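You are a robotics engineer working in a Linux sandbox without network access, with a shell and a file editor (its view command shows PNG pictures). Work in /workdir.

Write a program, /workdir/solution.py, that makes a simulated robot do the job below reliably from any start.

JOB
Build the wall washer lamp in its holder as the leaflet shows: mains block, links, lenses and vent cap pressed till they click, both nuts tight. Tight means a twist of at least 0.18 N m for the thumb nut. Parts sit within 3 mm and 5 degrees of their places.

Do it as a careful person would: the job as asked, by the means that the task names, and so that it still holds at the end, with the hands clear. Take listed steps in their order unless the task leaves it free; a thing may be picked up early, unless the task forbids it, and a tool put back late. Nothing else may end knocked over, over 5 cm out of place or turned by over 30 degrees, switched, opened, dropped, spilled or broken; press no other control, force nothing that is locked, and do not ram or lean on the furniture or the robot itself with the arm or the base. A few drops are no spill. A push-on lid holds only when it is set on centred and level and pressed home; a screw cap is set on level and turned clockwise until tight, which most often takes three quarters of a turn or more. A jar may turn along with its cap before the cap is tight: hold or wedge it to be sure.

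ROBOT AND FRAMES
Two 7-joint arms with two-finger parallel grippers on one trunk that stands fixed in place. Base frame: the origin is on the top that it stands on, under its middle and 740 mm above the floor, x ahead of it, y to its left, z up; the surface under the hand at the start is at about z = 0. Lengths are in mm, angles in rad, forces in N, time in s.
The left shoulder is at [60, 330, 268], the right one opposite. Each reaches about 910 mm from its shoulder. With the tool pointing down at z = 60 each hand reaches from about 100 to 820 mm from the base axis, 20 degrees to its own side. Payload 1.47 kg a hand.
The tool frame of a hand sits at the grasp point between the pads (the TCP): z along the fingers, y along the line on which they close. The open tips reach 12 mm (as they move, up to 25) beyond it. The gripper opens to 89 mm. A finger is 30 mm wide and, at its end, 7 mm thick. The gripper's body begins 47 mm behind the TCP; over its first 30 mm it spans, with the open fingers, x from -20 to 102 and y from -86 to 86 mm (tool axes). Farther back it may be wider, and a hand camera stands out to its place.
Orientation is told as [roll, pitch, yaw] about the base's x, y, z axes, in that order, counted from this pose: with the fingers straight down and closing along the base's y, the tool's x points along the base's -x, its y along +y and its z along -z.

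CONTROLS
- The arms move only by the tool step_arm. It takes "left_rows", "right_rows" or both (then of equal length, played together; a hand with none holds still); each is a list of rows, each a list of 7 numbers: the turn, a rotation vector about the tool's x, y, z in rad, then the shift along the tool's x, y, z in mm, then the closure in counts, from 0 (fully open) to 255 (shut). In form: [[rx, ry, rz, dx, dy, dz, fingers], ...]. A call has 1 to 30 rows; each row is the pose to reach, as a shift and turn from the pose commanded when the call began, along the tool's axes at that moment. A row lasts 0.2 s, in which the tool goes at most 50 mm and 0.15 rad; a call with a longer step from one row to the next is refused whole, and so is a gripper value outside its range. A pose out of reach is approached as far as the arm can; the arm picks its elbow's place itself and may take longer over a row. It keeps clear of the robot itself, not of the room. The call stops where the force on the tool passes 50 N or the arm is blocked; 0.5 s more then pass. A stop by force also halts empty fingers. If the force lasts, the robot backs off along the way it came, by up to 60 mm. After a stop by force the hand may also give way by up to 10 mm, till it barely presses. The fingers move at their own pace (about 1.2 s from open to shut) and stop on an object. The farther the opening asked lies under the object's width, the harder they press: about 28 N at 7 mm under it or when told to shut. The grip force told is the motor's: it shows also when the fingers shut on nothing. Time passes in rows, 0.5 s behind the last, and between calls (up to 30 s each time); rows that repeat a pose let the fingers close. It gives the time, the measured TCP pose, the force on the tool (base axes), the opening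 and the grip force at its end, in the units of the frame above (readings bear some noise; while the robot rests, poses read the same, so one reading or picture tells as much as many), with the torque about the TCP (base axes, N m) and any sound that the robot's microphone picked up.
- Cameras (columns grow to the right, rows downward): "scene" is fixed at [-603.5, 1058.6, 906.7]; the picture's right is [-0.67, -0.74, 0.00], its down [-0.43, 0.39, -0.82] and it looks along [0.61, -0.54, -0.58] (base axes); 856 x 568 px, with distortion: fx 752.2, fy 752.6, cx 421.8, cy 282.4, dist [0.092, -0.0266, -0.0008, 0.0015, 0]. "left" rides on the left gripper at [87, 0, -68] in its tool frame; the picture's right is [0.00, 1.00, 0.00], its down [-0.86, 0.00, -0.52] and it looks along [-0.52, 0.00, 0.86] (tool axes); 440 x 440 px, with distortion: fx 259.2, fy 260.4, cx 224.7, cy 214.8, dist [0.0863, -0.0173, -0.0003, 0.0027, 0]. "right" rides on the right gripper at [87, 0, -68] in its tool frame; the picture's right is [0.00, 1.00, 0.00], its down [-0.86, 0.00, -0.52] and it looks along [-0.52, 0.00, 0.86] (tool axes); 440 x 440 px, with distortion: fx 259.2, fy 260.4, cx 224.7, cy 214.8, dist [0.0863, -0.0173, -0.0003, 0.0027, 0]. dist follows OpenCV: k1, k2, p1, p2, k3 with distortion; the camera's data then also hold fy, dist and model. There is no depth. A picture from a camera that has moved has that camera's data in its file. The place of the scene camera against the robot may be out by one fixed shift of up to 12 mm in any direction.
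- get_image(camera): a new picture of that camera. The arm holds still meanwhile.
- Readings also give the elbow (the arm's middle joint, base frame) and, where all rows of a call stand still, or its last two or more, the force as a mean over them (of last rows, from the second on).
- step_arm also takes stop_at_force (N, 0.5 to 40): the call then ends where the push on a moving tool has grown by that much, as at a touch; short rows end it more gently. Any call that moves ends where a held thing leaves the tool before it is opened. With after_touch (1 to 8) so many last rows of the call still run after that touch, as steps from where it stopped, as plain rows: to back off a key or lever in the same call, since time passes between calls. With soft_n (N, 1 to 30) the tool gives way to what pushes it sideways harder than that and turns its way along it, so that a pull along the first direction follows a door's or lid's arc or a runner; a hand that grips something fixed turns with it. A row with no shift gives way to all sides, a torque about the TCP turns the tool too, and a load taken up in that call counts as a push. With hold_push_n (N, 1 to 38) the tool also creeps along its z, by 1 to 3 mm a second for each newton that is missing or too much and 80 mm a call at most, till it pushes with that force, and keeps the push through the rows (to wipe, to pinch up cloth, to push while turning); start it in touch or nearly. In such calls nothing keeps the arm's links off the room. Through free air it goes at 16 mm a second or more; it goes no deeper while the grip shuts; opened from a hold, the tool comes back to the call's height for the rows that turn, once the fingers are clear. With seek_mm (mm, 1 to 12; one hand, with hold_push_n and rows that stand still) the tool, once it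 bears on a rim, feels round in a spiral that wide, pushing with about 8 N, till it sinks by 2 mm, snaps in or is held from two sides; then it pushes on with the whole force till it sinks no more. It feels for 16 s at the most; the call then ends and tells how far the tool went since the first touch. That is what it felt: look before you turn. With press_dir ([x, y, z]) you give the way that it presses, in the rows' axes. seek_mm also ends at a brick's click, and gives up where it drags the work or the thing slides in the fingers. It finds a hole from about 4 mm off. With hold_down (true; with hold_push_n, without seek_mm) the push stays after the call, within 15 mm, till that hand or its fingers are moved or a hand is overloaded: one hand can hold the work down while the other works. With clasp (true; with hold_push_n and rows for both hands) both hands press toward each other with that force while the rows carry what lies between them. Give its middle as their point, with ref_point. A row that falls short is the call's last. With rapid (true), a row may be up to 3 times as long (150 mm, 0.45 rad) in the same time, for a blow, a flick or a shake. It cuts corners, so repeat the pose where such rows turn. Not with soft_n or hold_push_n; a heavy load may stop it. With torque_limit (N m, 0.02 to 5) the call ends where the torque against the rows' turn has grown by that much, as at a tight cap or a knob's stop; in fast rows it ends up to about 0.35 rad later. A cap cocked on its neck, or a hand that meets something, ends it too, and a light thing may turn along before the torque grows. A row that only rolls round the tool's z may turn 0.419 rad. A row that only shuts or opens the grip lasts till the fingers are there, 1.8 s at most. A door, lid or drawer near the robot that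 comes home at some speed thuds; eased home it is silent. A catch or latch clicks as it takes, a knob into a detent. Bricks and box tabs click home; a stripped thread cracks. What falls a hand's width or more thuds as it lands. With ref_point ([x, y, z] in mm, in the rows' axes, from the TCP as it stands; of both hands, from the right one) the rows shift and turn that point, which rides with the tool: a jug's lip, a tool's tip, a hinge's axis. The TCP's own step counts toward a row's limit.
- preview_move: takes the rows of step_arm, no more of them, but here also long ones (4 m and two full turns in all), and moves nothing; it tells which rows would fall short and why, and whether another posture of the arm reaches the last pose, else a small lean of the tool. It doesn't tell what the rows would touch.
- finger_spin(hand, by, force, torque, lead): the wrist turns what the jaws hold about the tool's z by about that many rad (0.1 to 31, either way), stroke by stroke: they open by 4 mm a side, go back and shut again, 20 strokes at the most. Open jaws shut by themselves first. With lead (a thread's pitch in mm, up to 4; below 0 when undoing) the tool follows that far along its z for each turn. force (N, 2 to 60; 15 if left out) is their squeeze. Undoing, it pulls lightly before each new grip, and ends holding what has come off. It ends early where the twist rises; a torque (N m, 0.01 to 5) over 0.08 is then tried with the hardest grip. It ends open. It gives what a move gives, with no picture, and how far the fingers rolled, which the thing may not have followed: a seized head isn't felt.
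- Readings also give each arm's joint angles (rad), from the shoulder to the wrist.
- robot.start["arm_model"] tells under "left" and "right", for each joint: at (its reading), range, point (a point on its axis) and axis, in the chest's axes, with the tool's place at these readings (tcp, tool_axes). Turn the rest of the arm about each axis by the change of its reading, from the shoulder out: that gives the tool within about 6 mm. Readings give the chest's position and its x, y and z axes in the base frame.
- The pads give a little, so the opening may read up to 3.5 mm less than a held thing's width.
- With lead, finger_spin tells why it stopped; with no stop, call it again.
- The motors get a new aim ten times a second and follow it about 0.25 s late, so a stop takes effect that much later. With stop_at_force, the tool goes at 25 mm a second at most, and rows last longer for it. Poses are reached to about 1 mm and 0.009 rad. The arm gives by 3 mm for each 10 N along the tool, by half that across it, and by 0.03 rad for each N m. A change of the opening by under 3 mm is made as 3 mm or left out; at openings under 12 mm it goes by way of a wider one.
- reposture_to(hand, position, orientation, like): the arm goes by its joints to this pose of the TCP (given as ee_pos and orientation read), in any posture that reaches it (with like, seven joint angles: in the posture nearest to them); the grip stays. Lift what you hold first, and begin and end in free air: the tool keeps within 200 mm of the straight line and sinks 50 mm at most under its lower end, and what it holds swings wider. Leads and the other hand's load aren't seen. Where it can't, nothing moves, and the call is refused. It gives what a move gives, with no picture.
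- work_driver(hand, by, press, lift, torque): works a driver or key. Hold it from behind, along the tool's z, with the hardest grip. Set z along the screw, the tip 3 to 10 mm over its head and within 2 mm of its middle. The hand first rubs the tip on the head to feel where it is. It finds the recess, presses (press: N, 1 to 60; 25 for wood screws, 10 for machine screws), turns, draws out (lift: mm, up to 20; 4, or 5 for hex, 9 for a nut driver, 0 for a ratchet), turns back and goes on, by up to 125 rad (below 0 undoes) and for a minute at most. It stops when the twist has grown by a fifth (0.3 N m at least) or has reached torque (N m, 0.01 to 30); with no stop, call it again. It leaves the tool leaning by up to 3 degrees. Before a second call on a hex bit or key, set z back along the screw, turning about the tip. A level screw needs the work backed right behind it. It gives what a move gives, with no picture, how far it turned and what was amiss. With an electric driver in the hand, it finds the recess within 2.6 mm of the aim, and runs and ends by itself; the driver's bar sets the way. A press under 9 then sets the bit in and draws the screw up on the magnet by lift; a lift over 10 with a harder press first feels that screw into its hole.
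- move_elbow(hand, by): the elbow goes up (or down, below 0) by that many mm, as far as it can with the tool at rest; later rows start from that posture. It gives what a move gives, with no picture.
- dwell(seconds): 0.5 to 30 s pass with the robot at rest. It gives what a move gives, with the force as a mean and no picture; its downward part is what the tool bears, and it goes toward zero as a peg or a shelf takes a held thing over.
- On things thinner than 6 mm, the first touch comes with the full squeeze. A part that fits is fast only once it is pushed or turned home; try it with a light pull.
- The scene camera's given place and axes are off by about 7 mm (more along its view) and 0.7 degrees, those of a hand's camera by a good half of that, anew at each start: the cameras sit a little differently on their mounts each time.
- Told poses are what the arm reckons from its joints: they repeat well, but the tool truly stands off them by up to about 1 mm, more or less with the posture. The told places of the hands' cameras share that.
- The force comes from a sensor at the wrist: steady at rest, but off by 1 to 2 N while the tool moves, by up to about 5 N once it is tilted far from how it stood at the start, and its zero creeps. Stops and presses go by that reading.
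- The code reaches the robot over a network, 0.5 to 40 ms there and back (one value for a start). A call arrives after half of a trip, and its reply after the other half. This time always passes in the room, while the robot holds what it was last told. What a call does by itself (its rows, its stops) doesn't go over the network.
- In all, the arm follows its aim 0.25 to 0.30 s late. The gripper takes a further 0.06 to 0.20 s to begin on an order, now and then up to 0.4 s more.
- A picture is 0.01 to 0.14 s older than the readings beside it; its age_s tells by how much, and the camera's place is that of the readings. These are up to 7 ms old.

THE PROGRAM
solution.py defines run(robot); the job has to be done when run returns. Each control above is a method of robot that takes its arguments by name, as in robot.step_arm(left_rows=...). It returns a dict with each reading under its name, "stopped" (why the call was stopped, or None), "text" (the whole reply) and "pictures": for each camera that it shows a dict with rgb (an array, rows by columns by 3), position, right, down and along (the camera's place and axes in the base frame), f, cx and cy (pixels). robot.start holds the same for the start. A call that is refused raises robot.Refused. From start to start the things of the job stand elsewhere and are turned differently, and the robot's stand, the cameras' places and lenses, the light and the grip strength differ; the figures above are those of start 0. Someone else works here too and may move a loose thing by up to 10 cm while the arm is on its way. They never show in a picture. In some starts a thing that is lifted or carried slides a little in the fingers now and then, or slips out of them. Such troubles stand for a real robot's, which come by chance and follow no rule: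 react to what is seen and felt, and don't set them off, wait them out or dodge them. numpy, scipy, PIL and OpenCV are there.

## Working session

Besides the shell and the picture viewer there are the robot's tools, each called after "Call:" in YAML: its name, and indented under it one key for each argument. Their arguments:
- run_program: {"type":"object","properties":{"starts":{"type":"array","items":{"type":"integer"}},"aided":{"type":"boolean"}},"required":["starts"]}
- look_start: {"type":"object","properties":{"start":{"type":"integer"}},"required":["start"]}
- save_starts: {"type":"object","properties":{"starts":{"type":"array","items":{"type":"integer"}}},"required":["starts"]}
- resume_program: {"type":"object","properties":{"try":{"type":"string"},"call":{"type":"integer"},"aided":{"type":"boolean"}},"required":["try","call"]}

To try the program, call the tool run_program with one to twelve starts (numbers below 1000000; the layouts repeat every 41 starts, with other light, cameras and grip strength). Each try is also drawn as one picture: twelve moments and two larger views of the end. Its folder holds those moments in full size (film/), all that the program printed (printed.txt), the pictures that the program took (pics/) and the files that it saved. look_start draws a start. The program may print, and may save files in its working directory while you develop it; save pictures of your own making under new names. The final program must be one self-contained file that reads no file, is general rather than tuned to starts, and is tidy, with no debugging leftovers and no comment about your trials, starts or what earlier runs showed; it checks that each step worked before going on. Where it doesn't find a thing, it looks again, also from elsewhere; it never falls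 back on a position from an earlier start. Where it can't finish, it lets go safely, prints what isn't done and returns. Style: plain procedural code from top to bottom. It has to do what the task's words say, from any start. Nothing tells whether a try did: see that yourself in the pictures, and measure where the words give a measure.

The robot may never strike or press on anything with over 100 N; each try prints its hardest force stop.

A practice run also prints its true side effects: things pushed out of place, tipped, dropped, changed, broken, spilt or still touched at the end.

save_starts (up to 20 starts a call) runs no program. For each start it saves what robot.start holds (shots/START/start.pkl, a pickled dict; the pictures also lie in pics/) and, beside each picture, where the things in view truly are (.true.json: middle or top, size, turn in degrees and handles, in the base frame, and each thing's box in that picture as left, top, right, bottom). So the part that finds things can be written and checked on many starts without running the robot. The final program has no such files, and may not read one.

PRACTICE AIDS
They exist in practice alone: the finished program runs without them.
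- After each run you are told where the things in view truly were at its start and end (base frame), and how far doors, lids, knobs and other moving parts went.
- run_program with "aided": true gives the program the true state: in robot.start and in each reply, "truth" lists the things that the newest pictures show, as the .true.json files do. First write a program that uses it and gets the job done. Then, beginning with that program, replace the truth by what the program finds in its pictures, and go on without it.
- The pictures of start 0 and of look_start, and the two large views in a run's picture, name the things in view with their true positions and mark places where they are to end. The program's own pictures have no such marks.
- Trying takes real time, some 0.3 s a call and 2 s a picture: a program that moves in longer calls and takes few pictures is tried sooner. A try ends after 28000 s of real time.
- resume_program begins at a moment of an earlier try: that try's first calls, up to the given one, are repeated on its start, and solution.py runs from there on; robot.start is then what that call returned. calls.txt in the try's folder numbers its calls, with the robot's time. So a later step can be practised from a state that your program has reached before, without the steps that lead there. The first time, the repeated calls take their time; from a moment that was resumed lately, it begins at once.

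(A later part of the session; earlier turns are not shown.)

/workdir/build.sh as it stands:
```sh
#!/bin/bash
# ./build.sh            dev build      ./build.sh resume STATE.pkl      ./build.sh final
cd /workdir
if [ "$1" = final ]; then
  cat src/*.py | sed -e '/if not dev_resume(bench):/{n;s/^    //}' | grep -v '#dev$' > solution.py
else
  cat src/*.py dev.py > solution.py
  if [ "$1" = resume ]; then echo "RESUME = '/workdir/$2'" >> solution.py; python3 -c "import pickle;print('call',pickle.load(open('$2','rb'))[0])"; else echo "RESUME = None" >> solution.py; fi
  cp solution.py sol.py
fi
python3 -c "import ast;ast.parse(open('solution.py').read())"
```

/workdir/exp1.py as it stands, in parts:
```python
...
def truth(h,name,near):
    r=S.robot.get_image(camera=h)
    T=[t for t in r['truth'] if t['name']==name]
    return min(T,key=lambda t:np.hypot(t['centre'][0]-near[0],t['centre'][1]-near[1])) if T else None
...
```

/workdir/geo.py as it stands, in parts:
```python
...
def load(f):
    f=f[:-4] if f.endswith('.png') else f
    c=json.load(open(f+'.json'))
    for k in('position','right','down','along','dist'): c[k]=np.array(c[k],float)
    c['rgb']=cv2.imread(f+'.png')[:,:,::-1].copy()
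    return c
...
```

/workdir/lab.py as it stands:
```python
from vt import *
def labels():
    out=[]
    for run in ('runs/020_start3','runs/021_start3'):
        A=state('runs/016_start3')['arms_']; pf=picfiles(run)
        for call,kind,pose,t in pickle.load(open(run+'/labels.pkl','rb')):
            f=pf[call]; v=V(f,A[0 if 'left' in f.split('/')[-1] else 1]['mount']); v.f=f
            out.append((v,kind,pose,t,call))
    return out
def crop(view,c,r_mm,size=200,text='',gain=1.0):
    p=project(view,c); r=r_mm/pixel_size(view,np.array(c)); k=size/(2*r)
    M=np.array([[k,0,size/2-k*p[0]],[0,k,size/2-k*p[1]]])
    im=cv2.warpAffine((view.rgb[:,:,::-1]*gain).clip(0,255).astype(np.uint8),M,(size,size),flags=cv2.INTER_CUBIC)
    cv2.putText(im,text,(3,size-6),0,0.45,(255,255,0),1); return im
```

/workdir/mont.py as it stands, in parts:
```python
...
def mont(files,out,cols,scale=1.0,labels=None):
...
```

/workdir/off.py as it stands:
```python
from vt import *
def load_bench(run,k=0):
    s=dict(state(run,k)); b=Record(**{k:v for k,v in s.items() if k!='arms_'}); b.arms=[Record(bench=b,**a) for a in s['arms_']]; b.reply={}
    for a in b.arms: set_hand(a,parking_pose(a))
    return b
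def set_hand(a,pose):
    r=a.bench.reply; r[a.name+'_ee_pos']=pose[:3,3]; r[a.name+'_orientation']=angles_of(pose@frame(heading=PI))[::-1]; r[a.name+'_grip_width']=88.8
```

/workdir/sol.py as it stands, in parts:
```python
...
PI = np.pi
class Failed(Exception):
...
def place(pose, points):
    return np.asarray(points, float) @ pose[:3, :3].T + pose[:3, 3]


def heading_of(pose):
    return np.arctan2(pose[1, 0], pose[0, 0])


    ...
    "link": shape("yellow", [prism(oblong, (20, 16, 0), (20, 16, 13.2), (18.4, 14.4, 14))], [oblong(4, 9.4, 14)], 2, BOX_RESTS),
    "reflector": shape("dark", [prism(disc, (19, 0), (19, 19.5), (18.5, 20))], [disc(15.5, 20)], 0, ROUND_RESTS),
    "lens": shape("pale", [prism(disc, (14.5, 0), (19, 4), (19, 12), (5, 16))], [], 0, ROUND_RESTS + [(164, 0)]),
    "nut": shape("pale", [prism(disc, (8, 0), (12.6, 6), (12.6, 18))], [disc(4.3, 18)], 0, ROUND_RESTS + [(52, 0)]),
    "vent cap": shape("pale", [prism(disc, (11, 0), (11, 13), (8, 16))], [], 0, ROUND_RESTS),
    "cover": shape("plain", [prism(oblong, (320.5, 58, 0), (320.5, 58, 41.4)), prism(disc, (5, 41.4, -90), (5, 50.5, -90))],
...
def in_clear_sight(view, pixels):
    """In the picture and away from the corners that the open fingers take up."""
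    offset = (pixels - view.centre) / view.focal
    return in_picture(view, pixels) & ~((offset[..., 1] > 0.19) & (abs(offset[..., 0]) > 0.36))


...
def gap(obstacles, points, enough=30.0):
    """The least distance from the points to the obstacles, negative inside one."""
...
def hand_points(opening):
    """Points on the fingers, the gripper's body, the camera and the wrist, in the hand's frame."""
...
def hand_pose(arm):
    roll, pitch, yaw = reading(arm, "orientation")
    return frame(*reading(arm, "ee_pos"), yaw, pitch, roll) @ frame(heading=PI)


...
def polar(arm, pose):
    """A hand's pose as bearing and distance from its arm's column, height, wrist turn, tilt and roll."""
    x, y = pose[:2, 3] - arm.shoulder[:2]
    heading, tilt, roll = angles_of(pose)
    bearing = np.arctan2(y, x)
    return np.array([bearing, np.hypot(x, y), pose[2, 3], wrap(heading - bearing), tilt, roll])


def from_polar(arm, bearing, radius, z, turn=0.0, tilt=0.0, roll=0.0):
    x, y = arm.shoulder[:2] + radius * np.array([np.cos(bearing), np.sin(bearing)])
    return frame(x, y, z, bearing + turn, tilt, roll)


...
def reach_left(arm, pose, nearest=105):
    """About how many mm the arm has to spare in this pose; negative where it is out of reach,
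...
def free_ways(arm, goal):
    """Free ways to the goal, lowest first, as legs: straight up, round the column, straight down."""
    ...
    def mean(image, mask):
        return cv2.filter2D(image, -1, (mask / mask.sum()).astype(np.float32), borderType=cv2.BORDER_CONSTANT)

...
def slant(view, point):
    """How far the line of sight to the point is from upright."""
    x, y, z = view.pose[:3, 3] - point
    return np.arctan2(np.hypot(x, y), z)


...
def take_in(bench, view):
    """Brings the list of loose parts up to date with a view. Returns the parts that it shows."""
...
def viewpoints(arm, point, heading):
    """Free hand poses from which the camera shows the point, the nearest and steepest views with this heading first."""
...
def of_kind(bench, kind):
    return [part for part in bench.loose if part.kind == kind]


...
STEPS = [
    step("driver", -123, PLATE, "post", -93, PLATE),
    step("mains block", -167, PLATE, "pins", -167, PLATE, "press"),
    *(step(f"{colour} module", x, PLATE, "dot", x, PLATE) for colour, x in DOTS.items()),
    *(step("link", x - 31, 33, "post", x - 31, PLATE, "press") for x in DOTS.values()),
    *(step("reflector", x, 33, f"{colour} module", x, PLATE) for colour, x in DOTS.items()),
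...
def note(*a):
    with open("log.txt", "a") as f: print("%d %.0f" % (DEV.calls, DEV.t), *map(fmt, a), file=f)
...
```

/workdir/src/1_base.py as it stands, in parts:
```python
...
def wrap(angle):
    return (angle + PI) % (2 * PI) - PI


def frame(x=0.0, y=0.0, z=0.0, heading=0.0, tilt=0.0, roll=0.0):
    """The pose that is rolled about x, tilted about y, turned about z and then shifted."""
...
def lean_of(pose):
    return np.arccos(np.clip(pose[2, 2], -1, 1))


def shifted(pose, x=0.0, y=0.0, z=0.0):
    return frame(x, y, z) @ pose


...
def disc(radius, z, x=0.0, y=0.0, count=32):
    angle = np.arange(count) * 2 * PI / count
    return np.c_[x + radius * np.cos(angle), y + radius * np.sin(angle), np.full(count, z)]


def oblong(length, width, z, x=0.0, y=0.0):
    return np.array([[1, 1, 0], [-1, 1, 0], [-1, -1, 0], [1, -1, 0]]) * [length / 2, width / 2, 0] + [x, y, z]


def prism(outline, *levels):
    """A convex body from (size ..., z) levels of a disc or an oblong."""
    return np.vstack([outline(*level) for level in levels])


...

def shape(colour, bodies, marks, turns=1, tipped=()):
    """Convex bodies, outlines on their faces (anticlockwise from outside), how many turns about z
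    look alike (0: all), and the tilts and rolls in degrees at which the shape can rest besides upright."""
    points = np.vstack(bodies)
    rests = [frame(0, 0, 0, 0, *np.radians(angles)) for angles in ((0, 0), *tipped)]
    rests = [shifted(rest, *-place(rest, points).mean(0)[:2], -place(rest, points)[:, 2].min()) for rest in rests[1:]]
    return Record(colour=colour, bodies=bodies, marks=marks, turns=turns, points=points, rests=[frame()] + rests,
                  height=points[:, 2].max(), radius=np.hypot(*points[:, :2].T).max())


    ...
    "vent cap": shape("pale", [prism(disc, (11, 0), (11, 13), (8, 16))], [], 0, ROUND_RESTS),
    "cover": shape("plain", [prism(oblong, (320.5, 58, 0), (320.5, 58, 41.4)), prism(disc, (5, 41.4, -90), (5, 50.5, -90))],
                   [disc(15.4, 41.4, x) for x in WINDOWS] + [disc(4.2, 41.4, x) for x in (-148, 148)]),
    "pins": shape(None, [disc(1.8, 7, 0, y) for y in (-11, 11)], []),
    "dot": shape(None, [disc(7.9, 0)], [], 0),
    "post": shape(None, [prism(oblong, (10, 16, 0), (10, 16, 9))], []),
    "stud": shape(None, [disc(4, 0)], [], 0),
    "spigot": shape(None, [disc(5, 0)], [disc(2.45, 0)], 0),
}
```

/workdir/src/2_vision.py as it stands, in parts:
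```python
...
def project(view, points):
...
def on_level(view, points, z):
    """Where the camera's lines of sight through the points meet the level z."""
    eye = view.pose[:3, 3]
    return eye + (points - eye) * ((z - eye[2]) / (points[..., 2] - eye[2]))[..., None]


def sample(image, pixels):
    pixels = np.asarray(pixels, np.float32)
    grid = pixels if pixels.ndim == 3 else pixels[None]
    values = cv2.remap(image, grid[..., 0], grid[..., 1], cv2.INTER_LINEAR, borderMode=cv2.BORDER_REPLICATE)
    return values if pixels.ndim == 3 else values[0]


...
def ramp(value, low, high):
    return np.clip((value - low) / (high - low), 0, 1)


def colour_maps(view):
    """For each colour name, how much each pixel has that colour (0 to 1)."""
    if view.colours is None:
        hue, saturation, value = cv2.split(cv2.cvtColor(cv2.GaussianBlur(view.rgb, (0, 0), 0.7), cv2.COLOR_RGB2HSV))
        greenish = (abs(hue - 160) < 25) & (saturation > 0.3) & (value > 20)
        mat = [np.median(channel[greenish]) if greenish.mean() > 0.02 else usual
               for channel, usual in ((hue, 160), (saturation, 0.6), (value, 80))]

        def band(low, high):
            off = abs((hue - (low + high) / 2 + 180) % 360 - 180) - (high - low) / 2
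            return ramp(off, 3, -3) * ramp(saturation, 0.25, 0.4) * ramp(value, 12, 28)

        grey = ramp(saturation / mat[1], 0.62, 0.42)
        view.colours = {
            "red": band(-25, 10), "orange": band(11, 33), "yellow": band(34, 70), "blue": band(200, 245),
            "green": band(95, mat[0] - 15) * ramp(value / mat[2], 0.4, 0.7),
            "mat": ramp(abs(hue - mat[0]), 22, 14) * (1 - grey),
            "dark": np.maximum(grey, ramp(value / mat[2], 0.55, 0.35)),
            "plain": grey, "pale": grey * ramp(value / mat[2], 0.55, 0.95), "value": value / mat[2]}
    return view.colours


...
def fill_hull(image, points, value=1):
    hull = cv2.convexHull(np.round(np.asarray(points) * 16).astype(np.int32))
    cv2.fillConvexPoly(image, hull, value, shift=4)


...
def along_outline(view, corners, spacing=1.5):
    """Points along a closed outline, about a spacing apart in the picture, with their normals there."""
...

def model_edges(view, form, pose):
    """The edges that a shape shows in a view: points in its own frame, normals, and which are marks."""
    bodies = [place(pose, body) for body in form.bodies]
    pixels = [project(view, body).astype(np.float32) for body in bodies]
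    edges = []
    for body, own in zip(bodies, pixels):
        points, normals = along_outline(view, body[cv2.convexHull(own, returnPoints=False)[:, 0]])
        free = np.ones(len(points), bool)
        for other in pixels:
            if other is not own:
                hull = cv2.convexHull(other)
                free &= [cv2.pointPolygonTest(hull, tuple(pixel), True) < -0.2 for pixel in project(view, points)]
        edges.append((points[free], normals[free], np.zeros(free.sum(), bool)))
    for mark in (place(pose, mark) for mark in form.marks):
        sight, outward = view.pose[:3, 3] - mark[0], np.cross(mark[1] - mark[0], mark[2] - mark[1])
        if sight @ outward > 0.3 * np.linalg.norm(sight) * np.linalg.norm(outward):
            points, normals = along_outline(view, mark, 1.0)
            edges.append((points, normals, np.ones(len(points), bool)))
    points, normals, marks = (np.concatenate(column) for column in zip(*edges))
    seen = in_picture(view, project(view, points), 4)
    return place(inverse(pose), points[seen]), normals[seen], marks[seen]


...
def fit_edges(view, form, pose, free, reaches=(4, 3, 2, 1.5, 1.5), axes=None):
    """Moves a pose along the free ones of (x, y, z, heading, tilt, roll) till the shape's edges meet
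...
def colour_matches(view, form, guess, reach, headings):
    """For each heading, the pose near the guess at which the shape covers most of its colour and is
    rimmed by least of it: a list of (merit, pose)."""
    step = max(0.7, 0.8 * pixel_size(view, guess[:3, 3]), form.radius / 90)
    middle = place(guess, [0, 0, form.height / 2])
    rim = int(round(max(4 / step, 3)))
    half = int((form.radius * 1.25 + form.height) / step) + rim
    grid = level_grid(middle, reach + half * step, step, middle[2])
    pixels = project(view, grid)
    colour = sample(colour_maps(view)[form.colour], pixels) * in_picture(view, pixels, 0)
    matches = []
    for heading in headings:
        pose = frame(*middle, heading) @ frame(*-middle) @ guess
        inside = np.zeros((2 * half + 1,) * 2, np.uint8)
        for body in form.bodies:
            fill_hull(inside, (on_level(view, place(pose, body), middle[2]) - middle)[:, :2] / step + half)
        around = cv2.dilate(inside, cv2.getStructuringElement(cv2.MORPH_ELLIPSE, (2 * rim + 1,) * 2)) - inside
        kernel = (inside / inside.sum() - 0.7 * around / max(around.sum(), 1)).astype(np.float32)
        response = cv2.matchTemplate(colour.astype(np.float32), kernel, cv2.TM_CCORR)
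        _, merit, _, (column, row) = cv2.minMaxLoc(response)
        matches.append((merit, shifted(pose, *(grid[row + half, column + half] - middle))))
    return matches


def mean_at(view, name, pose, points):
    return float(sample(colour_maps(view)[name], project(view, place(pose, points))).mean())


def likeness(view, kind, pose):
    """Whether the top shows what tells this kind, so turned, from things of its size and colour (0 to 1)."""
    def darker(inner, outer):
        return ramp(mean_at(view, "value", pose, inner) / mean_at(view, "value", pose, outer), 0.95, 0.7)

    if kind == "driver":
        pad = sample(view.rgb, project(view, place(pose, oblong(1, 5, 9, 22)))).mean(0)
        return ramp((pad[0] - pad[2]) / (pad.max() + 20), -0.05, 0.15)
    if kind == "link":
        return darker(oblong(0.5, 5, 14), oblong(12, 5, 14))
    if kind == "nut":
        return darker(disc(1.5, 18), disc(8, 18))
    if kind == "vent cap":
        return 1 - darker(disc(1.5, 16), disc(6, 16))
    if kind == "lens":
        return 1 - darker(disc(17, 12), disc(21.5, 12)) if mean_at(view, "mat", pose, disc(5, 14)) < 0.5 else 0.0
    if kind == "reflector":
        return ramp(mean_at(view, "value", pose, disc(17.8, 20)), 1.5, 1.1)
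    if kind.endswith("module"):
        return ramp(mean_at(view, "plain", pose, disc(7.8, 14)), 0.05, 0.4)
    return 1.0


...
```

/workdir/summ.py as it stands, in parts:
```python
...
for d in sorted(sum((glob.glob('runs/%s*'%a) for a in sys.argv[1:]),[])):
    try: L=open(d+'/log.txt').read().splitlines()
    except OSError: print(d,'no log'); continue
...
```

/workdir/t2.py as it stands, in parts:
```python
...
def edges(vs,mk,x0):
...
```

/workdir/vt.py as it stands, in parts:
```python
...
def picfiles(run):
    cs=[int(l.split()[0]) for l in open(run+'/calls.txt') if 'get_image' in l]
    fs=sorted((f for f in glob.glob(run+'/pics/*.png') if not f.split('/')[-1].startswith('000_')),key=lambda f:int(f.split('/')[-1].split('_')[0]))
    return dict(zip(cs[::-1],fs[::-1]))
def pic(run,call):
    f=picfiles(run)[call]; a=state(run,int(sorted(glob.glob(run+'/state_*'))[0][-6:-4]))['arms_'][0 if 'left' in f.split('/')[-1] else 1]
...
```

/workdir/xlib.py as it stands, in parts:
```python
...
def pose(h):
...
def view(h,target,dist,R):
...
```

```bash
cd /workdir && sed -i "s/Record(bench=b,\*\*a)/Record(bench=b,**{'dead_ends':[],**a})/" off.py && python3 - <<'E'
from off import *
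b=load_bench('runs/016_start3'); arm=b.arms[0]
part=of_kind(b,'mains block')[0]; print(part.pose[:3,3],np.degrees(heading_of(part.pose)), b.lamp[:2,3])
pt=place(part.pose,[0,0,17])
set_hand(arm,from_polar(arm,-1.0,320,330))
for h in (heading_of(part.pose),heading_of(part.pose)+PI):
    vp=list(islice(viewpoints(arm,pt,h),6)); print(len(vp))
    for p in vp: print(polar(arm,p),reach_left(arm,p,138),len(list(islice(free_ways(arm,p),3))))
E
sed -n 50,58p runs/021_start3/calls.txt; ls runs/021_start3/film | head -3
```

```text
[161.29 168.63   0.  ] 104.29169262592931 [285.02 -42.79]
6
[ -1.36 229.06  72.     1.65   0.     0.  ] 23.333669979777937 3
[ -1.25 228.5   72.     1.54   0.     0.  ] 22.80166396875714 3
[ -1.36 229.06  97.     1.65   0.     0.  ] 32.89047097232748 3
[ -1.15 230.51  72.     1.44   0.     0.  ] 24.705939022157764 3
[ -1.25 228.5   97.     1.54   0.     0.  ] 32.38830692016717 3
[ -1.36 229.06 127.     1.65   0.     0.  ] 44.0879866072662 3
6
[ -1.36 229.06  72.     1.65   0.     0.  ] 23.333669979777937 3
[ -1.03 199.9   97.    -0.3    0.     0.  ] 7.353627353140098 3
[ -0.87 230.51  72.    -1.44   0.     0.  ] 24.705939022157793 3
[ -0.83 217.35  97.    -0.5    0.     0.  ] 22.48241704424771 3
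[ -1.25 228.5   72.     1.54   0.     0.  ] 22.80166396875714 3
[ -1.01 200.36  97.     0.     0.     0.  ] 7.744408279592136 3
50 88.9 s step_arm
51 88.9 s get_image
52 90.8 s step_arm
53 90.8 s get_image
54 90.9 s preview_move
55 94.6 s step_arm
56 96.2 s reposture_to
57 98.1 s step_arm
58 100.4 s reposture_to
00_91s.png
01_109s.png
02_137s.png
```

```bash
cd /workdir && python3 - <<'E'
from off import *
b=load_bench('runs/016_start3'); arm=b.arms[0]
part=of_kind(b,'mains block')[0]
pt=place(part.pose,[0,0,17])
print([(o.centre,o.half) for o in b.tall])
for br in (-1.0,-1.2,-1.36):
  set_hand(arm,from_polar(arm,br,320,330))
  print(gap(b.tall,place(hand_pose(arm),hand_points(89))),reach_left(arm,hand_pose(arm)))
  for h in (heading_of(part.pose),):
    vp=list(islice(viewpoints(arm,pt,h),3))
    for p in vp: print(polar(arm,p),reach_left(arm,p,138),len(list(islice(free_ways(arm,p),3))))
E
```

```text
[(array([  0.,   0., 350.]), array([ 55.,  55., 350.])), (array([ 60. , 329.8, 165. ]), array([ 48.,  48., 165.])), (array([ 60. , 329.8,   6. ]), array([63., 63.,  6.])), (array([  60. , -330.2,  165. ]), array([ 48.,  48., 165.])), (array([  60. , -330.2,    6. ]), array([63., 63.,  6.])), (array([ 692.93, -563.79,   65.  ]), array([120.,  92.,  65.])), (array([651.52,  32.21,  73.56]), array([100., 216., 190.]))]
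30.0 120.67995956378627
[ -1.36 229.06  72.     1.65   0.     0.  ] 23.333669979777937 3
[ -1.25 228.5   72.     1.54   0.     0.  ] 22.80166396875714 3
[ -1.36 229.06  97.     1.65   0.     0.  ] 32.89047097232748 3
30.0 67.42793258444055
[ -1.36 229.06  72.     1.65   0.     0.  ] 23.333669979777937 3
[ -1.25 228.5   72.     1.54   0.     0.  ] 22.80166396875714 3
[ -1.36 229.06  97.     1.65   0.     0.  ] 32.89047097232748 3
-12.899293690835663 19.67878815710904
[ -1.36 229.06  72.     1.65   0.     0.  ] 23.333669979777937 0
[ -1.25 228.5   72.     1.54   0.     0.  ] 22.80166396875714 0
[ -1.36 229.06  97.     1.65   0.     0.  ] 32.89047097232748 0
```

```bash
cd /workdir && cat t3.py | head -50; ls runs/019_start0; ls shots/0 shots/0/pics
```

```text
from vt import *
import sys,mos
ims=[]
for d in sys.argv[1:]:
    st=int(d.split('start')[1])%41
    fs=sorted(glob.glob(d+'/pics/*.png'))[3:11]; vs=[V(f) for f in fs]
    t=time.time()
    arms=[Record(shoulder=np.array([60,s*330,268.])) for s in(1,-1)]
    b=Record(lamp=find_lamp(vs),loose=[],built=[],tall=robot_blocks(arms)); print(b.lamp[:2,3],np.degrees(heading_of(b.lamp)),time.time()-t)
    F=furniture(b,vs); b.tall+=F
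    for f in F: print('furn',f.centre,f.half)
    for v in vs:
        ps=take_in(b,v); print(' ',' '.join('%s:%.2f'%(p.kind[:5],p.merit) for p in ps))
    print(time.time()-t,len(b.loose))
    im=mos.mosaic([geo.load(f) for f in fs])
    px=lambda p:(int((950-p[1])/2),int((850-p[0])/2))
    for p in b.loose: cv2.putText(im,'%s %.2f'%(p.kind[:5],p.merit),px(p.pose[:3,3]),0,0.4,(255,0,255),1); cv2.line(im,px(p.pose[:3,3]),px(place(p.pose,[30,0,0])),(0,0,255))
    G=level_grid([400,0],900,4,5).reshape(-1,3)
    for f in F:
        I=G[(abs((G-f.centre)@f.axes)<f.half).all(1)]; cv2.rectangle(im,px(I.min(0)),px(I.max(0)),(0,0,255))
    ims.append(im)
mont(ims,'v/m.png',2)
calls.txt
film
film.png
log.txt
pics
printed.txt
solution.py
state_00.pkl
state_01.pkl
state_02.pkl
state_03.pkl
state_04.pkl
state_05.pkl
state_06.pkl
state_07.pkl
state_08.pkl
state_09.pkl
state_10.pkl
state_11.pkl
state_12.pkl
state_13.pkl
truth.txt
shots/0:
pics
start.pkl

shots/0/pics:
000_left.json
000_left.png
000_left.true.json
000_right.json
000_right.png
000_right.true.json
000_scene.json
000_scene.png
000_scene.true.json
```

```bash
cd /workdir && cat > bench_survey.py <<'E'
# survey detection benchmark: python3 bench_survey.py runs/X ...
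from off import *
import sys,collections
KEY={'driver':'driver','mains block':'mains','link':'link','reflector':'reflector','lens':'lens','nut':'nut','vent cap':'cap','cover':'cover'}
M=collections.defaultdict(list)
for run in sys.argv[1:]:
    try: call=pickle.load(open(run+'/state_00.pkl','rb'))[0]
    except OSError: continue
    b=load_bench(run); b.loose=[]; b.fallen=set()
    log=open(run+'/log.txt').read(); 
    pf=picfiles(run); T={}
    for l in open(run+'/truth.txt'):
        c,ts=eval(l)
        if c<=call:
            for t in ts: T[(t['name'],tuple(t['centre'][:2]))]=t
    t0=time.time()
    for c in sorted(pf):
        if c<=call:
            v=pic(run,c)
            if v.pose[2,3]>380: take_in(b,v)
    bad=[]
    for p in b.loose:
        key=KEY.get(p.kind,'module'); c=[t for t in T.values() if key in t['name'] and np.hypot(*(t['centre'][:2]-p.pose[:2,3]))<9]
        if c: M[p.kind.split()[-1]].append(round(float(p.merit),2))
        else: bad.append((p.kind,p.pose[:2,3].round().tolist(),round(float(p.merit),2)))
    need=collections.Counter(s.kind for s in STEPS); need.subtract(p.kind for p in b.loose)
    print(run[5:],len(b.loose),'missing',[k for k,n in need.items() if n>0],'false',bad,'%.0fs'%(time.time()-t0))
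for k,v in M.items(): print(k,sorted(v)[:6],np.median(v))
E
python3 bench_survey.py runs/019_* runs/016_start3
```

```text
019_start0 18 missing [] false [] 19s
019_start1 19 missing [] false [('nut', [189.0, -253.0], 0.88), ('vent cap', [531.0, 190.0], 0.57), ('vent cap', [381.0, -230.0], 1.0)] 22s
019_start4 18 missing [] false [('vent cap', [271.0, -112.0], 1.0), ('nut', [363.0, -268.0], 0.9)] 20s
019_start6 18 missing [] false [('vent cap', [339.0, -386.0], 0.83)] 24s
016_start3 18 missing [] false [] 22s
lens [0.99, 1.0, 1.0, 1.0, 1.0, 1.0] 1.0
reflector [0.61, 0.64, 0.65, 0.65, 0.65, 0.67] 0.68
module [0.72, 0.78, 0.83, 0.84, 0.87, 0.87] 0.9
link [0.54, 0.58, 0.85, 0.86, 0.86, 0.91] 0.96
block [0.93, 0.94, 0.95, 0.96, 1.0] 0.95
driver [0.86, 0.95, 0.98, 0.99, 1.0] 0.98
cap [0.97, 0.99] 0.98
nut [0.78, 0.83, 0.84, 0.85, 0.9, 0.91] 0.875
cover [0.93, 0.96, 0.98, 1.0, 1.0] 0.98
```

```bash
cd /workdir && python3 - <<'E'
import re
def sub(f,a,b,n=1):
    s=open(f).read(); assert s.count(a)>=1,(f,a); open(f,'w').write(s.replace(a,b) if n==0 else s.replace(a,b,n))
f='src/1_base.py'
s=open(f).read()
a=s.index('def shape('); b=s.index('    "cover": shape(')
s=s[:a]+'''def shape(colour, bodies, marks=(), under=(), turns=1, tipped=()):
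    """Convex bodies, outlines on the top and on the underside, how many turns about z look alike
    (0: all), and the tilts and rolls in degrees at which the shape can rest besides upright."""
    points = np.vstack(bodies)
    rests = [frame(0, 0, 0, 0, *np.radians(angles)) for angles in tipped]
    rests = [shifted(rest, *-place(rest, points).mean(0)[:2], -place(rest, points)[:, 2].min()) for rest in rests]
    return Record(colour=colour, bodies=bodies, marks=[*marks, *(mark[::-1] for mark in under)], turns=turns, points=points,
                  rests=[frame()] + rests, height=points[:, 2].max(), radius=np.hypot(*points[:, :2].T).max())


BOX_RESTS, ROUND_RESTS = [(0, 180), (0, 90), (-90, 0)], [(180, 0), (90, 0)]


def module_shape(colour):
    holes = [[disc(2.4, z, -18, 15), disc(2.4, z, 18, -15)] for z in (9, 0)]
    return shape(colour, [prism(oblong, (50, 42, 0), (50, 42, 9)), prism(disc, (10, 9), (10, 12), (8, 14))],
                 [disc(5.5, 14)] + holes[0], holes[1], 2, BOX_RESTS)


SHAPES = {
    "driver": shape("pale", [prism(oblong, (41, 40, 0, -4), (41, 40, 20.5, -4), (38, 37, 22, -4)),
                             prism(oblong, (8, 40, 0, 20.5), (8, 40, 9, 20.5))],
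                    [oblong(6, 12, 9, 21)], [], 1, BOX_RESTS + [(0, -90)]),
    "mains block": shape("orange", [prism(oblong, (16, 36, 0), (16, 36, 17), (14, 34, 18))],
                         [disc(3, 18, 0, y) for y in (-11, 0, 11)], [disc(2.4, 0, 0, y) for y in (-11, 11)], 2, BOX_RESTS),
    "red module": module_shape("red"),
    "green module": module_shape("green"),
    "blue module": module_shape("blue"),
    "link": shape("yellow", [prism(oblong, (20, 16, 0), (20, 16, 13.2), (18.4, 14.4, 14))],
                  [oblong(4, 9, 14)], [oblong(4, 9, 0)], 2, BOX_RESTS),
    "reflector": shape("dark", [prism(disc, (19, 0), (19, 19.5), (18.5, 20))], [disc(16, 20)], [disc(11.7, 0)], 0, ROUND_RESTS),
    "lens": shape("pale", [prism(disc, (19, 4), (19, 12)), prism(disc, (14.5, 0), (14.5, 4)),
                           prism(disc, (13, 12), (9, 14.4), (3, 16))], [], [], 0, ROUND_RESTS),
    "nut": shape("pale", [prism(disc, (12.7, 6), (12.7, 18)), prism(disc, (8, 0), (8, 6))],
                 [disc(4.1, 18)], [disc(8, 0)], 0, ROUND_RESTS + [(52, 0)]),
    "vent cap": shape("pale", [prism(disc, (11, 0), (11, 13), (8, 16))], [], [disc(5.6, 0)], 0, ROUND_RESTS),
'''+s[b:]
s=s.replace('''for y in (-11, 11)], []),
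    "dot": shape(None, [disc(7.9, 0)], [], 0),
    "post": shape(None, [prism(oblong, (10, 16, 0), (10, 16, 9))], []),
    "stud": shape(None, [disc(4, 0)], [], 0),
    "spigot": shape(None, [disc(5, 0)], [disc(2.45, 0)], 0),''','''for y in (-11, 11)]),
    "dot": shape(None, [disc(7.9, 0)]),
    "post": shape(None, [prism(oblong, (10, 16, 0), (10, 16, 9))]),
    "stud": shape(None, [disc(4, 0)]),
    "spigot": shape(None, [disc(5, 0)], [disc(2.45, 0)]),''')
open(f,'w').write(s)

f='src/2_vision.py'
sub(f,'''def model_edges(view''','''def marks_in_sight(view, form, pose):
    marks = [place(pose, mark) for mark in form.marks]
    ways = [(view.pose[:3, 3] - mark[0], np.cross(mark[1] - mark[0], mark[2] - mark[1])) for mark in marks]
    return [mark for mark, (sight, outward) in zip(marks, ways)
            if sight @ outward > 0.3 * np.linalg.norm(sight) * np.linalg.norm(outward)]


def model_edges(view''')
sub(f,'''    for mark in (place(pose, mark) for mark in form.marks):
        sight, outward = view.pose[:3, 3] - mark[0], np.cross(mark[1] - mark[0], mark[2] - mark[1])
        if sight @ outward > 0.3 * np.linalg.norm(sight) * np.linalg.norm(outward):
            points, normals = along_outline(view, mark, 1.0)
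            edges.append((points, normals, np.ones(len(points), bool)))
''','''    for mark in marks_in_sight(view, form, pose):
        points, normals = along_outline(view, mark, 1.0)
        edges.append((points, normals, np.ones(len(points), bool)))
''')
sub(f,'''(2 * rim + 1,) * 2)) - inside
''','''(2 * rim + 1,) * 2)) - inside
        for mark in marks_in_sight(view, form, pose):
            fill_hull(inside, (on_level(view, mark, middle[2]) - middle)[:, :2] / step + half, 0)
''')
s=open(f).read()
a=s.index('def likeness(')
s=s[:a]+'''def shade(view, pose, inner, outer, name="value"):
    """How a colour map at the inner points of a part compares with that at the outer ones."""
    return mean_at(view, name, pose, inner) / max(mean_at(view, name, pose, outer), 0.01)


def likeness(view, kind, pose):
    """Whether an upright part shows what tells this kind, so turned, from things of its size and colour (0 to 1)."""
    if kind == "driver":
        pad = sample(view.rgb, project(view, place(pose, oblong(1, 5, 9, 22)))).mean(0)
        return ramp((pad[0] - pad[2]) / (pad.max() + 20), -0.05, 0.15)
    if kind == "link":
        return ramp(shade(view, pose, oblong(0.5, 5, 14), oblong(12, 5, 14)), 0.95, 0.7)
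    if kind == "nut":
        return ramp(shade(view, pose, disc(1.5, 18), disc(8, 18)), 0.95, 0.7)
    if kind == "vent cap":
        return ramp(shade(view, pose, disc(1.5, 16), disc(7.5, 16)), 0.7, 0.95)
    if kind == "lens":
        return ramp(shade(view, pose, disc(17, 12), disc(21.5, 12)), 0.7, 0.95) * (mean_at(view, "mat", pose, disc(5, 14)) < 0.5)
    if kind == "reflector":
        return ramp(mean_at(view, "value", pose, disc(17.8, 20)), 1.5, 1.1)
    if kind.endswith("module"):
        return ramp(mean_at(view, "plain", pose, disc(7.8, 14)), 0.05, 0.4)
    return 1.0


def shows_top(view, kind, pose):
    """Whether, seen from close by, a part in this upright pose shows its top and not its underside (0 to 1)."""
    if kind == "mains block":
        return ramp(mean_at(view, "pale", pose, np.vstack([disc(1.8, 18, 0, y, 8) for y in (-11, 0, 11)])), 0.1, 0.4)
    if kind == "link":
        strips, rim = (np.vstack([oblong(length, width, 14) for length in (12, 13, 14)]) for width in (7, 13.2))
        return ramp(shade(view, pose, strips, rim, "saturation"), 0.98, 0.93)
    if kind == "reflector":
        return ramp(shade(view, pose, disc(15.5, 20), disc(11, 20)), 0.7, 1.4)
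    if kind == "lens":
        return ramp(shade(view, pose, np.vstack([disc(8, 15), disc(11, 13)]), disc(16.5, 12)), 0.985, 0.955)
    if kind == "nut":
        return ramp(mean_at(view, "plain", pose, disc(6.2, 18)), 0.3, 0.7)
    return likeness(view, kind, pose)


def locate(view, kind, guess, reach, headings=None):
    """Looks for a part that rests as in the guess, within reach of it. Returns (merit from 0 to 1, pose)."""
    form = SHAPES[kind]
    turns = form.turns if abs(guess[2, 2]) > 0.999 else 1
    if headings is None:
        headings = np.arange(0, 2 * PI / turns - 1e-6, min(PI / 18, 6 / form.radius)) if turns else np.zeros(1)
    matches = colour_matches(view, form, guess, reach, headings)
    best, tried = (0.0, guess), []
    for index in np.argsort([-merit for merit, _ in matches]):
        cover, pose = matches[index]
        turn = headings[index] * turns
        if cover < 0.2 or any(abs(wrap(turn - other)) < 0.8 * turns for other in tried):
            continue
        tried.append(turn)
        pose, outline, marks = fit_edges(view, form, pose, (0, 1, 3) if turns else (0, 1))
        merit = ramp(cover, 0.1, 0.7) * (0.7 * outline + 0.3 * marks)
        merit *= 0.5 + 0.5 * likeness(view, kind, pose) if guess[2, 2] > 0.999 else 1
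        if merit > best[0]:
            best = merit, pose
    return best


def identify(view, kind, point, reach, expected=None):
    """Looks for a part that may rest on any face, favouring the pose that is expected. Returns (merit, pose)."""
    form, fits = SHAPES[kind], []
    guesses = [(frame(*point[:2], point[2] - form.height / 2) @ rest, None, 1.0) for rest in form.rests]
    for guess, headings, favour in guesses + [(expected, np.linspace(-0.3, 0.3, 5), 1.12)] * (expected is not None):
        merit, pose = locate(view, kind, guess, reach, headings)
        if pose[2, 2] > 0.999:
            merit *= 0.6 + 0.4 * shows_top(view, kind, pose)
        elif pose[2, 2] < -0.999:
            merit *= 1 - 0.4 * shows_top(view, kind, pose @ frame(0, 0, form.height, roll=PI))
        else:
            merit *= 0.9
        fits.append((merit * favour, merit, pose))
    note("identify", kind, [(round(np.degrees(lean_of(pose))), merit) for _, merit, pose in fits])  #dev
    return max(fits, key=lambda fit: fit[0])[1:]
'''
s=s.replace('''"value": value / mat[2]}''','''"value": value / mat[2], "saturation": saturation}''')
s=s.replace("frame(*point[:2], point[2] - form.height / 2) @ rest","frame(*point) @ rest")
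open(f,'w').write(s)
E
./build.sh; python3 bench_survey.py runs/019_* runs/016_start3; cat > t10.py <<'E'
from lab import *
sol.note=lambda *a:print('     ',*map(fmt,a[2:]),end=' ')
for v,k,p,t,c in labels():
    t0=time.time(); ctr=place(p,[0,0,SHAPES[k].height/2])
    m,q=identify(v,k,np.r_[ctr[:2]+[5,-4],0],20)
    ang=np.degrees(np.arccos(np.clip(q[:3,2]@p[:3,2],-1,1)))
    print(c,k,t['tilt'],'ok' if ang<15 else 'WRONG %d'%ang)
E
python3 t10.py
```

```text
019_start0 18 missing [] false [] 21s
019_start1 19 missing [] false [('nut', [189.0, -253.0], 0.88), ('vent cap', [531.0, 190.0], 0.57), ('vent cap', [381.0, -230.0], 1.0)] 24s
019_start4 18 missing ['reflector'] false [('vent cap', [271.0, -112.0], 1.0), ('nut', [364.0, -268.0], 0.94), ('lens', [289.0, -169.0], 0.67)] 21s
019_start6 19 missing [] false [('link', [225.0, 548.0], 0.4), ('vent cap', [339.0, -386.0], 0.83)] 25s
016_start3 18 missing [] false [] 23s
lens [0.99, 1.0, 1.0, 1.0, 1.0, 1.0] 1.0
reflector [0.4, 0.55, 0.59, 0.6, 0.62, 0.62] 0.655
module [0.74, 0.78, 0.84, 0.85, 0.86, 0.87] 0.94
link [0.59, 0.67, 0.85, 0.86, 0.87, 0.88] 0.95
block [0.93, 0.94, 0.95, 0.96, 1.0] 0.95
driver [0.85, 0.95, 0.98, 0.99, 1.0] 0.98
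cap [0.97, 0.99] 0.98
nut [0.78, 0.83, 0.84, 0.85, 0.87, 0.88] 0.86
cover [0.93, 0.96, 0.98, 1.0, 1.0] 0.98
      ((0 0.86) (180 0.57) (90 0.13) (90 0.32) (90 0.13)) 56 driver 0 ok
      ((0 0.25) (180 0.91) (90 0.58) (90 0.53) (90 0.36)) 74 driver 180 WRONG 180
      ((0 0.16) (180 0.90) (90 0.47) (90 0.43) (90 0.52)) 77 driver 180 WRONG 180
      ((0 0.83) (180 0.22) (90 0.12) (90 0.39)) 83 red module 0 ok
      ((0 0.03) (180 0.02) (90 0.31) (90 0.75)) 101 red module 90 ok
      ((0 0.02) (180 0.01) (90 0.41) (90 0.80)) 104 red module 90 ok
      ((0 0.03) (180 0.01) (90 0.27) (90 0.67)) 107 red module 90 ok
      ((0 0.11) (180 0.83) (90 0.23) (90 0.27)) 124 red module 180 ok
      ((0 0.10) (180 0.85) (90 0.24) (90 0.33)) 127 red module 180 ok
      ((0 0.11) (180 0.85) (90 0.23) (90 0.33)) 130 red module 180 ok
      ((0 0.03) (180 0.03) (90 0.70) (90 0.27)) 149 red module 90 ok
      ((0 0.02) (180 0.01) (90 0.78) (90 0.20)) 152 red module 90 ok
      ((0 0.02) (180 0.03) (90 0.73) (90 0.26)) 155 red module 90 ok
      ((0 0.83) (180 0.12) (90 0.28) (90 0.09)) 171 red module 0 ok
      ((0 0.83) (180 0.13) (90 0.14) (90 0.32)) 177 red module 0 ok
      ((0 0.84) (180 0.50) (90 0.30) (90 0.54)) 180 link 0 ok
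      ((0 0.09) (180 0.29) (90 0.45) (90 0.78)) 199 link 90 ok
      ((0 0.13) (180 0.44) (90 0.57) (90 0.88)) 202 link 90 WRONG 179
      ((0 0.10) (180 0.34) (90 0.56) (90 0.90)) 211 link 90 ok
      ((0 0.57) (180 0.25) (90 0.14)) 62 reflector 0 ok
      ((0 0.09) (180 0.11) (90 0.83)) 84 reflector 90 ok
      ((0 0.09) (180 0.10) (90 0.70)) 87 reflector 90 WRONG 179
      ((0 0.11) (180 0.17) (90 0.71)) 90 reflector 90 ok
      ((0 0.27) (180 0.61) (90 0.26)) 109 reflector 180 ok
      ((0 0.28) (180 0.61) (90 0.19)) 112 reflector 180 ok
      ((0 0.29) (180 0.61) (90 0.22)) 115 reflector 180 ok
      ((0 0.09) (180 0.09) (90 0.78)) 137 reflector 90 ok
      ((0 0.08) (180 0.11) (90 0.66)) 140 reflector 90 ok
      ((0 0.10) (180 0.16) (90 0.62)) 143 reflector 90 WRONG 179
      ((0 0.61) (180 0.26) (90 0.13)) 164 reflector 0 ok
      ((0 0.62) (180 0.28) (90 0.14)) 167 reflector 0 ok
      ((0 1.00) (180 0.60) (90 0.17)) 170 lens 0 ok
      ((0 0.06) (180 0.09) (90 0.74)) 191 lens 90 ok
      ((0 0.04) (180 0.07) (90 0.79)) 194 lens 90 ok
      ((0 0.05) (180 0.08) (90 0.81)) 197 lens 90 ok
      ((0 0.60) (180 1.00) (90 0.15)) 216 lens 180 ok
      ((0 0.60) (180 1.00) (90 0.14)) 219 lens 180 ok
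      ((0 0.60) (180 1.00) (90 0.17)) 222 lens 180 ok
      ((0 0.04) (180 0.06) (90 0.77)) 245 lens 90 ok
      ((0 0.04) (180 0.06) (90 0.77)) 248 lens 90 ok
      ((0 0.05) (180 0.08) (90 0.77)) 251 lens 90 ok
      ((0 1.00) (180 0.60) (90 0.16)) 270 lens 0 ok
      ((0 1.00) (180 0.60) (90 0.17)) 273 lens 0 ok
      ((0 0.57) (180 0.33) (90 0.40) (52 0.31)) 276 nut 0 ok
      ((0 0.13) (180 0.13) (90 0.73) (52 0.26)) 298 nut 90 ok
      ((0 0.15) (180 0.13) (90 0.64) (52 0.30)) 304 nut 90 ok
      ((0 0.16) (180 0.11) (90 0.51) (52 0.32)) 307 nut 90 ok
      ((0 0.14) (180 0.57) (90 0.16) (52 0.24)) 329 nut 180 ok
      ((0 0.16) (180 0.57) (90 0.14) (52 0.22)) 335 nut 180 ok
      ((0 0.15) (180 0.58) (90 0.12) (52 0.24)) 338 nut 180 ok
      ((0 0.10) (180 0.16) (90 0.66) (52 0.25)) 364 nut 90 ok
      ((0 0.15) (180 0.17) (90 0.45) (52 0.30)) 367 nut 90 WRONG 18
      ((0 0.16) (180 0.17) (90 0.74) (52 0.32)) 370 nut 90 ok
      ((0 0.55) (180 0.34) (90 0.34) (52 0.30)) 396 nut 0 ok
      ((0 0.58) (180 0.37) (90 0.37) (52 0.33)) 399 nut 0 ok
      ((0 0.94) (180 0.32) (90 0.41)) 402 vent cap 0 ok
      ((0 0.37) (180 0.18) (90 0.60)) 424 vent cap 86 ok
      ((0 0.40) (180 0.15) (90 0.82)) 427 vent cap 86 ok
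      ((0 0.35) (180 0.17) (90 0.68)) 430 vent cap 86 ok
      ((0 0.25) (180 0.75) (90 0.40)) 451 vent cap 180 ok
      ((0 0.28) (180 0.79) (90 0.40)) 454 vent cap 180 ok
      ((0 0.25) (180 0.75) (90 0.42)) 457 vent cap 180 ok
      ((0 0.40) (180 0.16) (90 0.90)) 479 vent cap 90 ok
      ((0 0.35) (180 0.15) (90 0.90)) 482 vent cap 90 ok
      ((0 0.41) (180 0.15) (90 0.90)) 485 vent cap 90 ok
      ((0 0.98) (180 0.39) (90 0.43)) 507 vent cap 0 ok
      ((0 0.91) (180 0.33) (90 0.40)) 510 vent cap 0 ok
```

```bash
cd /workdir && python3 - <<'E'
from off import *
from lab import crop
ims=[]
for run in sorted(glob.glob('runs/019_*'))+['runs/016_start3']:
    if not glob.glob(run+'/state_00.pkl'): continue
    b=load_bench(run); call=pickle.load(open(run+'/state_00.pkl','rb'))[0]; pf=picfiles(run)
    vs=[pic(run,c) for c in sorted(pf) if c<=call]; vs=[v for v in vs if v.pose[2,3]>380]
    for p in of_kind(b,'reflector'):
        c=place(p.pose,[0,0,10]); ok=[v for v in vs if in_clear_sight(v,project(v,c))]
        v=min(ok,key=lambda v:slant(v,c)); f=SHAPES['reflector']
        cov,q=colour_matches(v,f,p.pose,5,[0])[0]; q,o,m=fit_edges(v,f,q,(0,1))
        print(run[9:],p.pose[:2,3].round(),'slant %.2f cover %.2f outline %.2f marks %.2f like %.2f'%(slant(v,c),cov,o,m,likeness(v,'reflector',q)),'rimval %.2f'%mean_at(v,'value',q,disc(17.8,20)),'lens %.2f'%locate(v,'lens',p.pose,9)[0])
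        ims.append(crop(v,c,32,130,run[14:]))
mont(ims,'v/a.png',15)
E
```

```text
start0 [470. -92.] slant 0.29 cover 0.61 outline 0.42 marks 0.75 like 1.00 rimval 0.80 lens 0.20
start0 [174.  -1.] slant 0.07 cover 0.83 outline 0.42 marks 0.78 like 1.00 rimval 0.91 lens 0.26
start0 [184. -88.] slant 0.14 cover 0.81 outline 0.49 marks 0.75 like 1.00 rimval 0.99 lens 0.25
start1 [ 282. -230.] slant 0.34 cover 0.70 outline 0.59 marks 0.89 like 1.00 rimval 0.84 lens 0.14
start1 [148. -40.] slant 0.04 cover 0.81 outline 0.45 marks 0.92 like 1.00 rimval 0.95 lens 0.18
start1 [ 504. -353.] slant 0.22 cover 0.67 outline 0.29 marks 0.70 like 1.00 rimval 0.90 lens 0.19
start4 [ 291. -170.] slant 0.22 cover 0.63 outline 0.33 marks 0.71 like 1.00 rimval 1.04 lens 0.19
start4 [  77. -200.] slant 0.41 cover 0.71 outline 0.47 marks 0.95 like 1.00 rimval 0.72 lens 0.12
start4 [181. -67.] slant 0.11 cover 0.77 outline 0.44 marks 0.80 like 1.00 rimval 1.00 lens 0.20
start6 [  86. -187.] slant 0.40 cover 0.73 outline 0.62 marks 0.92 like 1.00 rimval 0.68 lens 0.40
start6 [ 548. -139.] slant 0.43 cover 0.66 outline 0.30 marks 0.86 like 1.00 rimval 0.63 lens 0.17
start6 [ 136. -110.] slant 0.21 cover 0.66 outline 0.71 marks 0.90 like 1.00 rimval 0.89 lens 0.17
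start3 [115. -98.] slant 0.19 cover 0.65 outline 0.55 marks 0.96 like 1.00 rimval 0.94 lens 0.18
start3 [ 261. -238.] slant 0.37 cover 0.75 outline 0.51 marks 0.93 like 1.00 rimval 0.66 lens 0.16
start3 [ 357. -434.] slant 0.19 cover 0.72 outline 0.51 marks 0.89 like 1.00 rimval 0.97 lens 0.22
```

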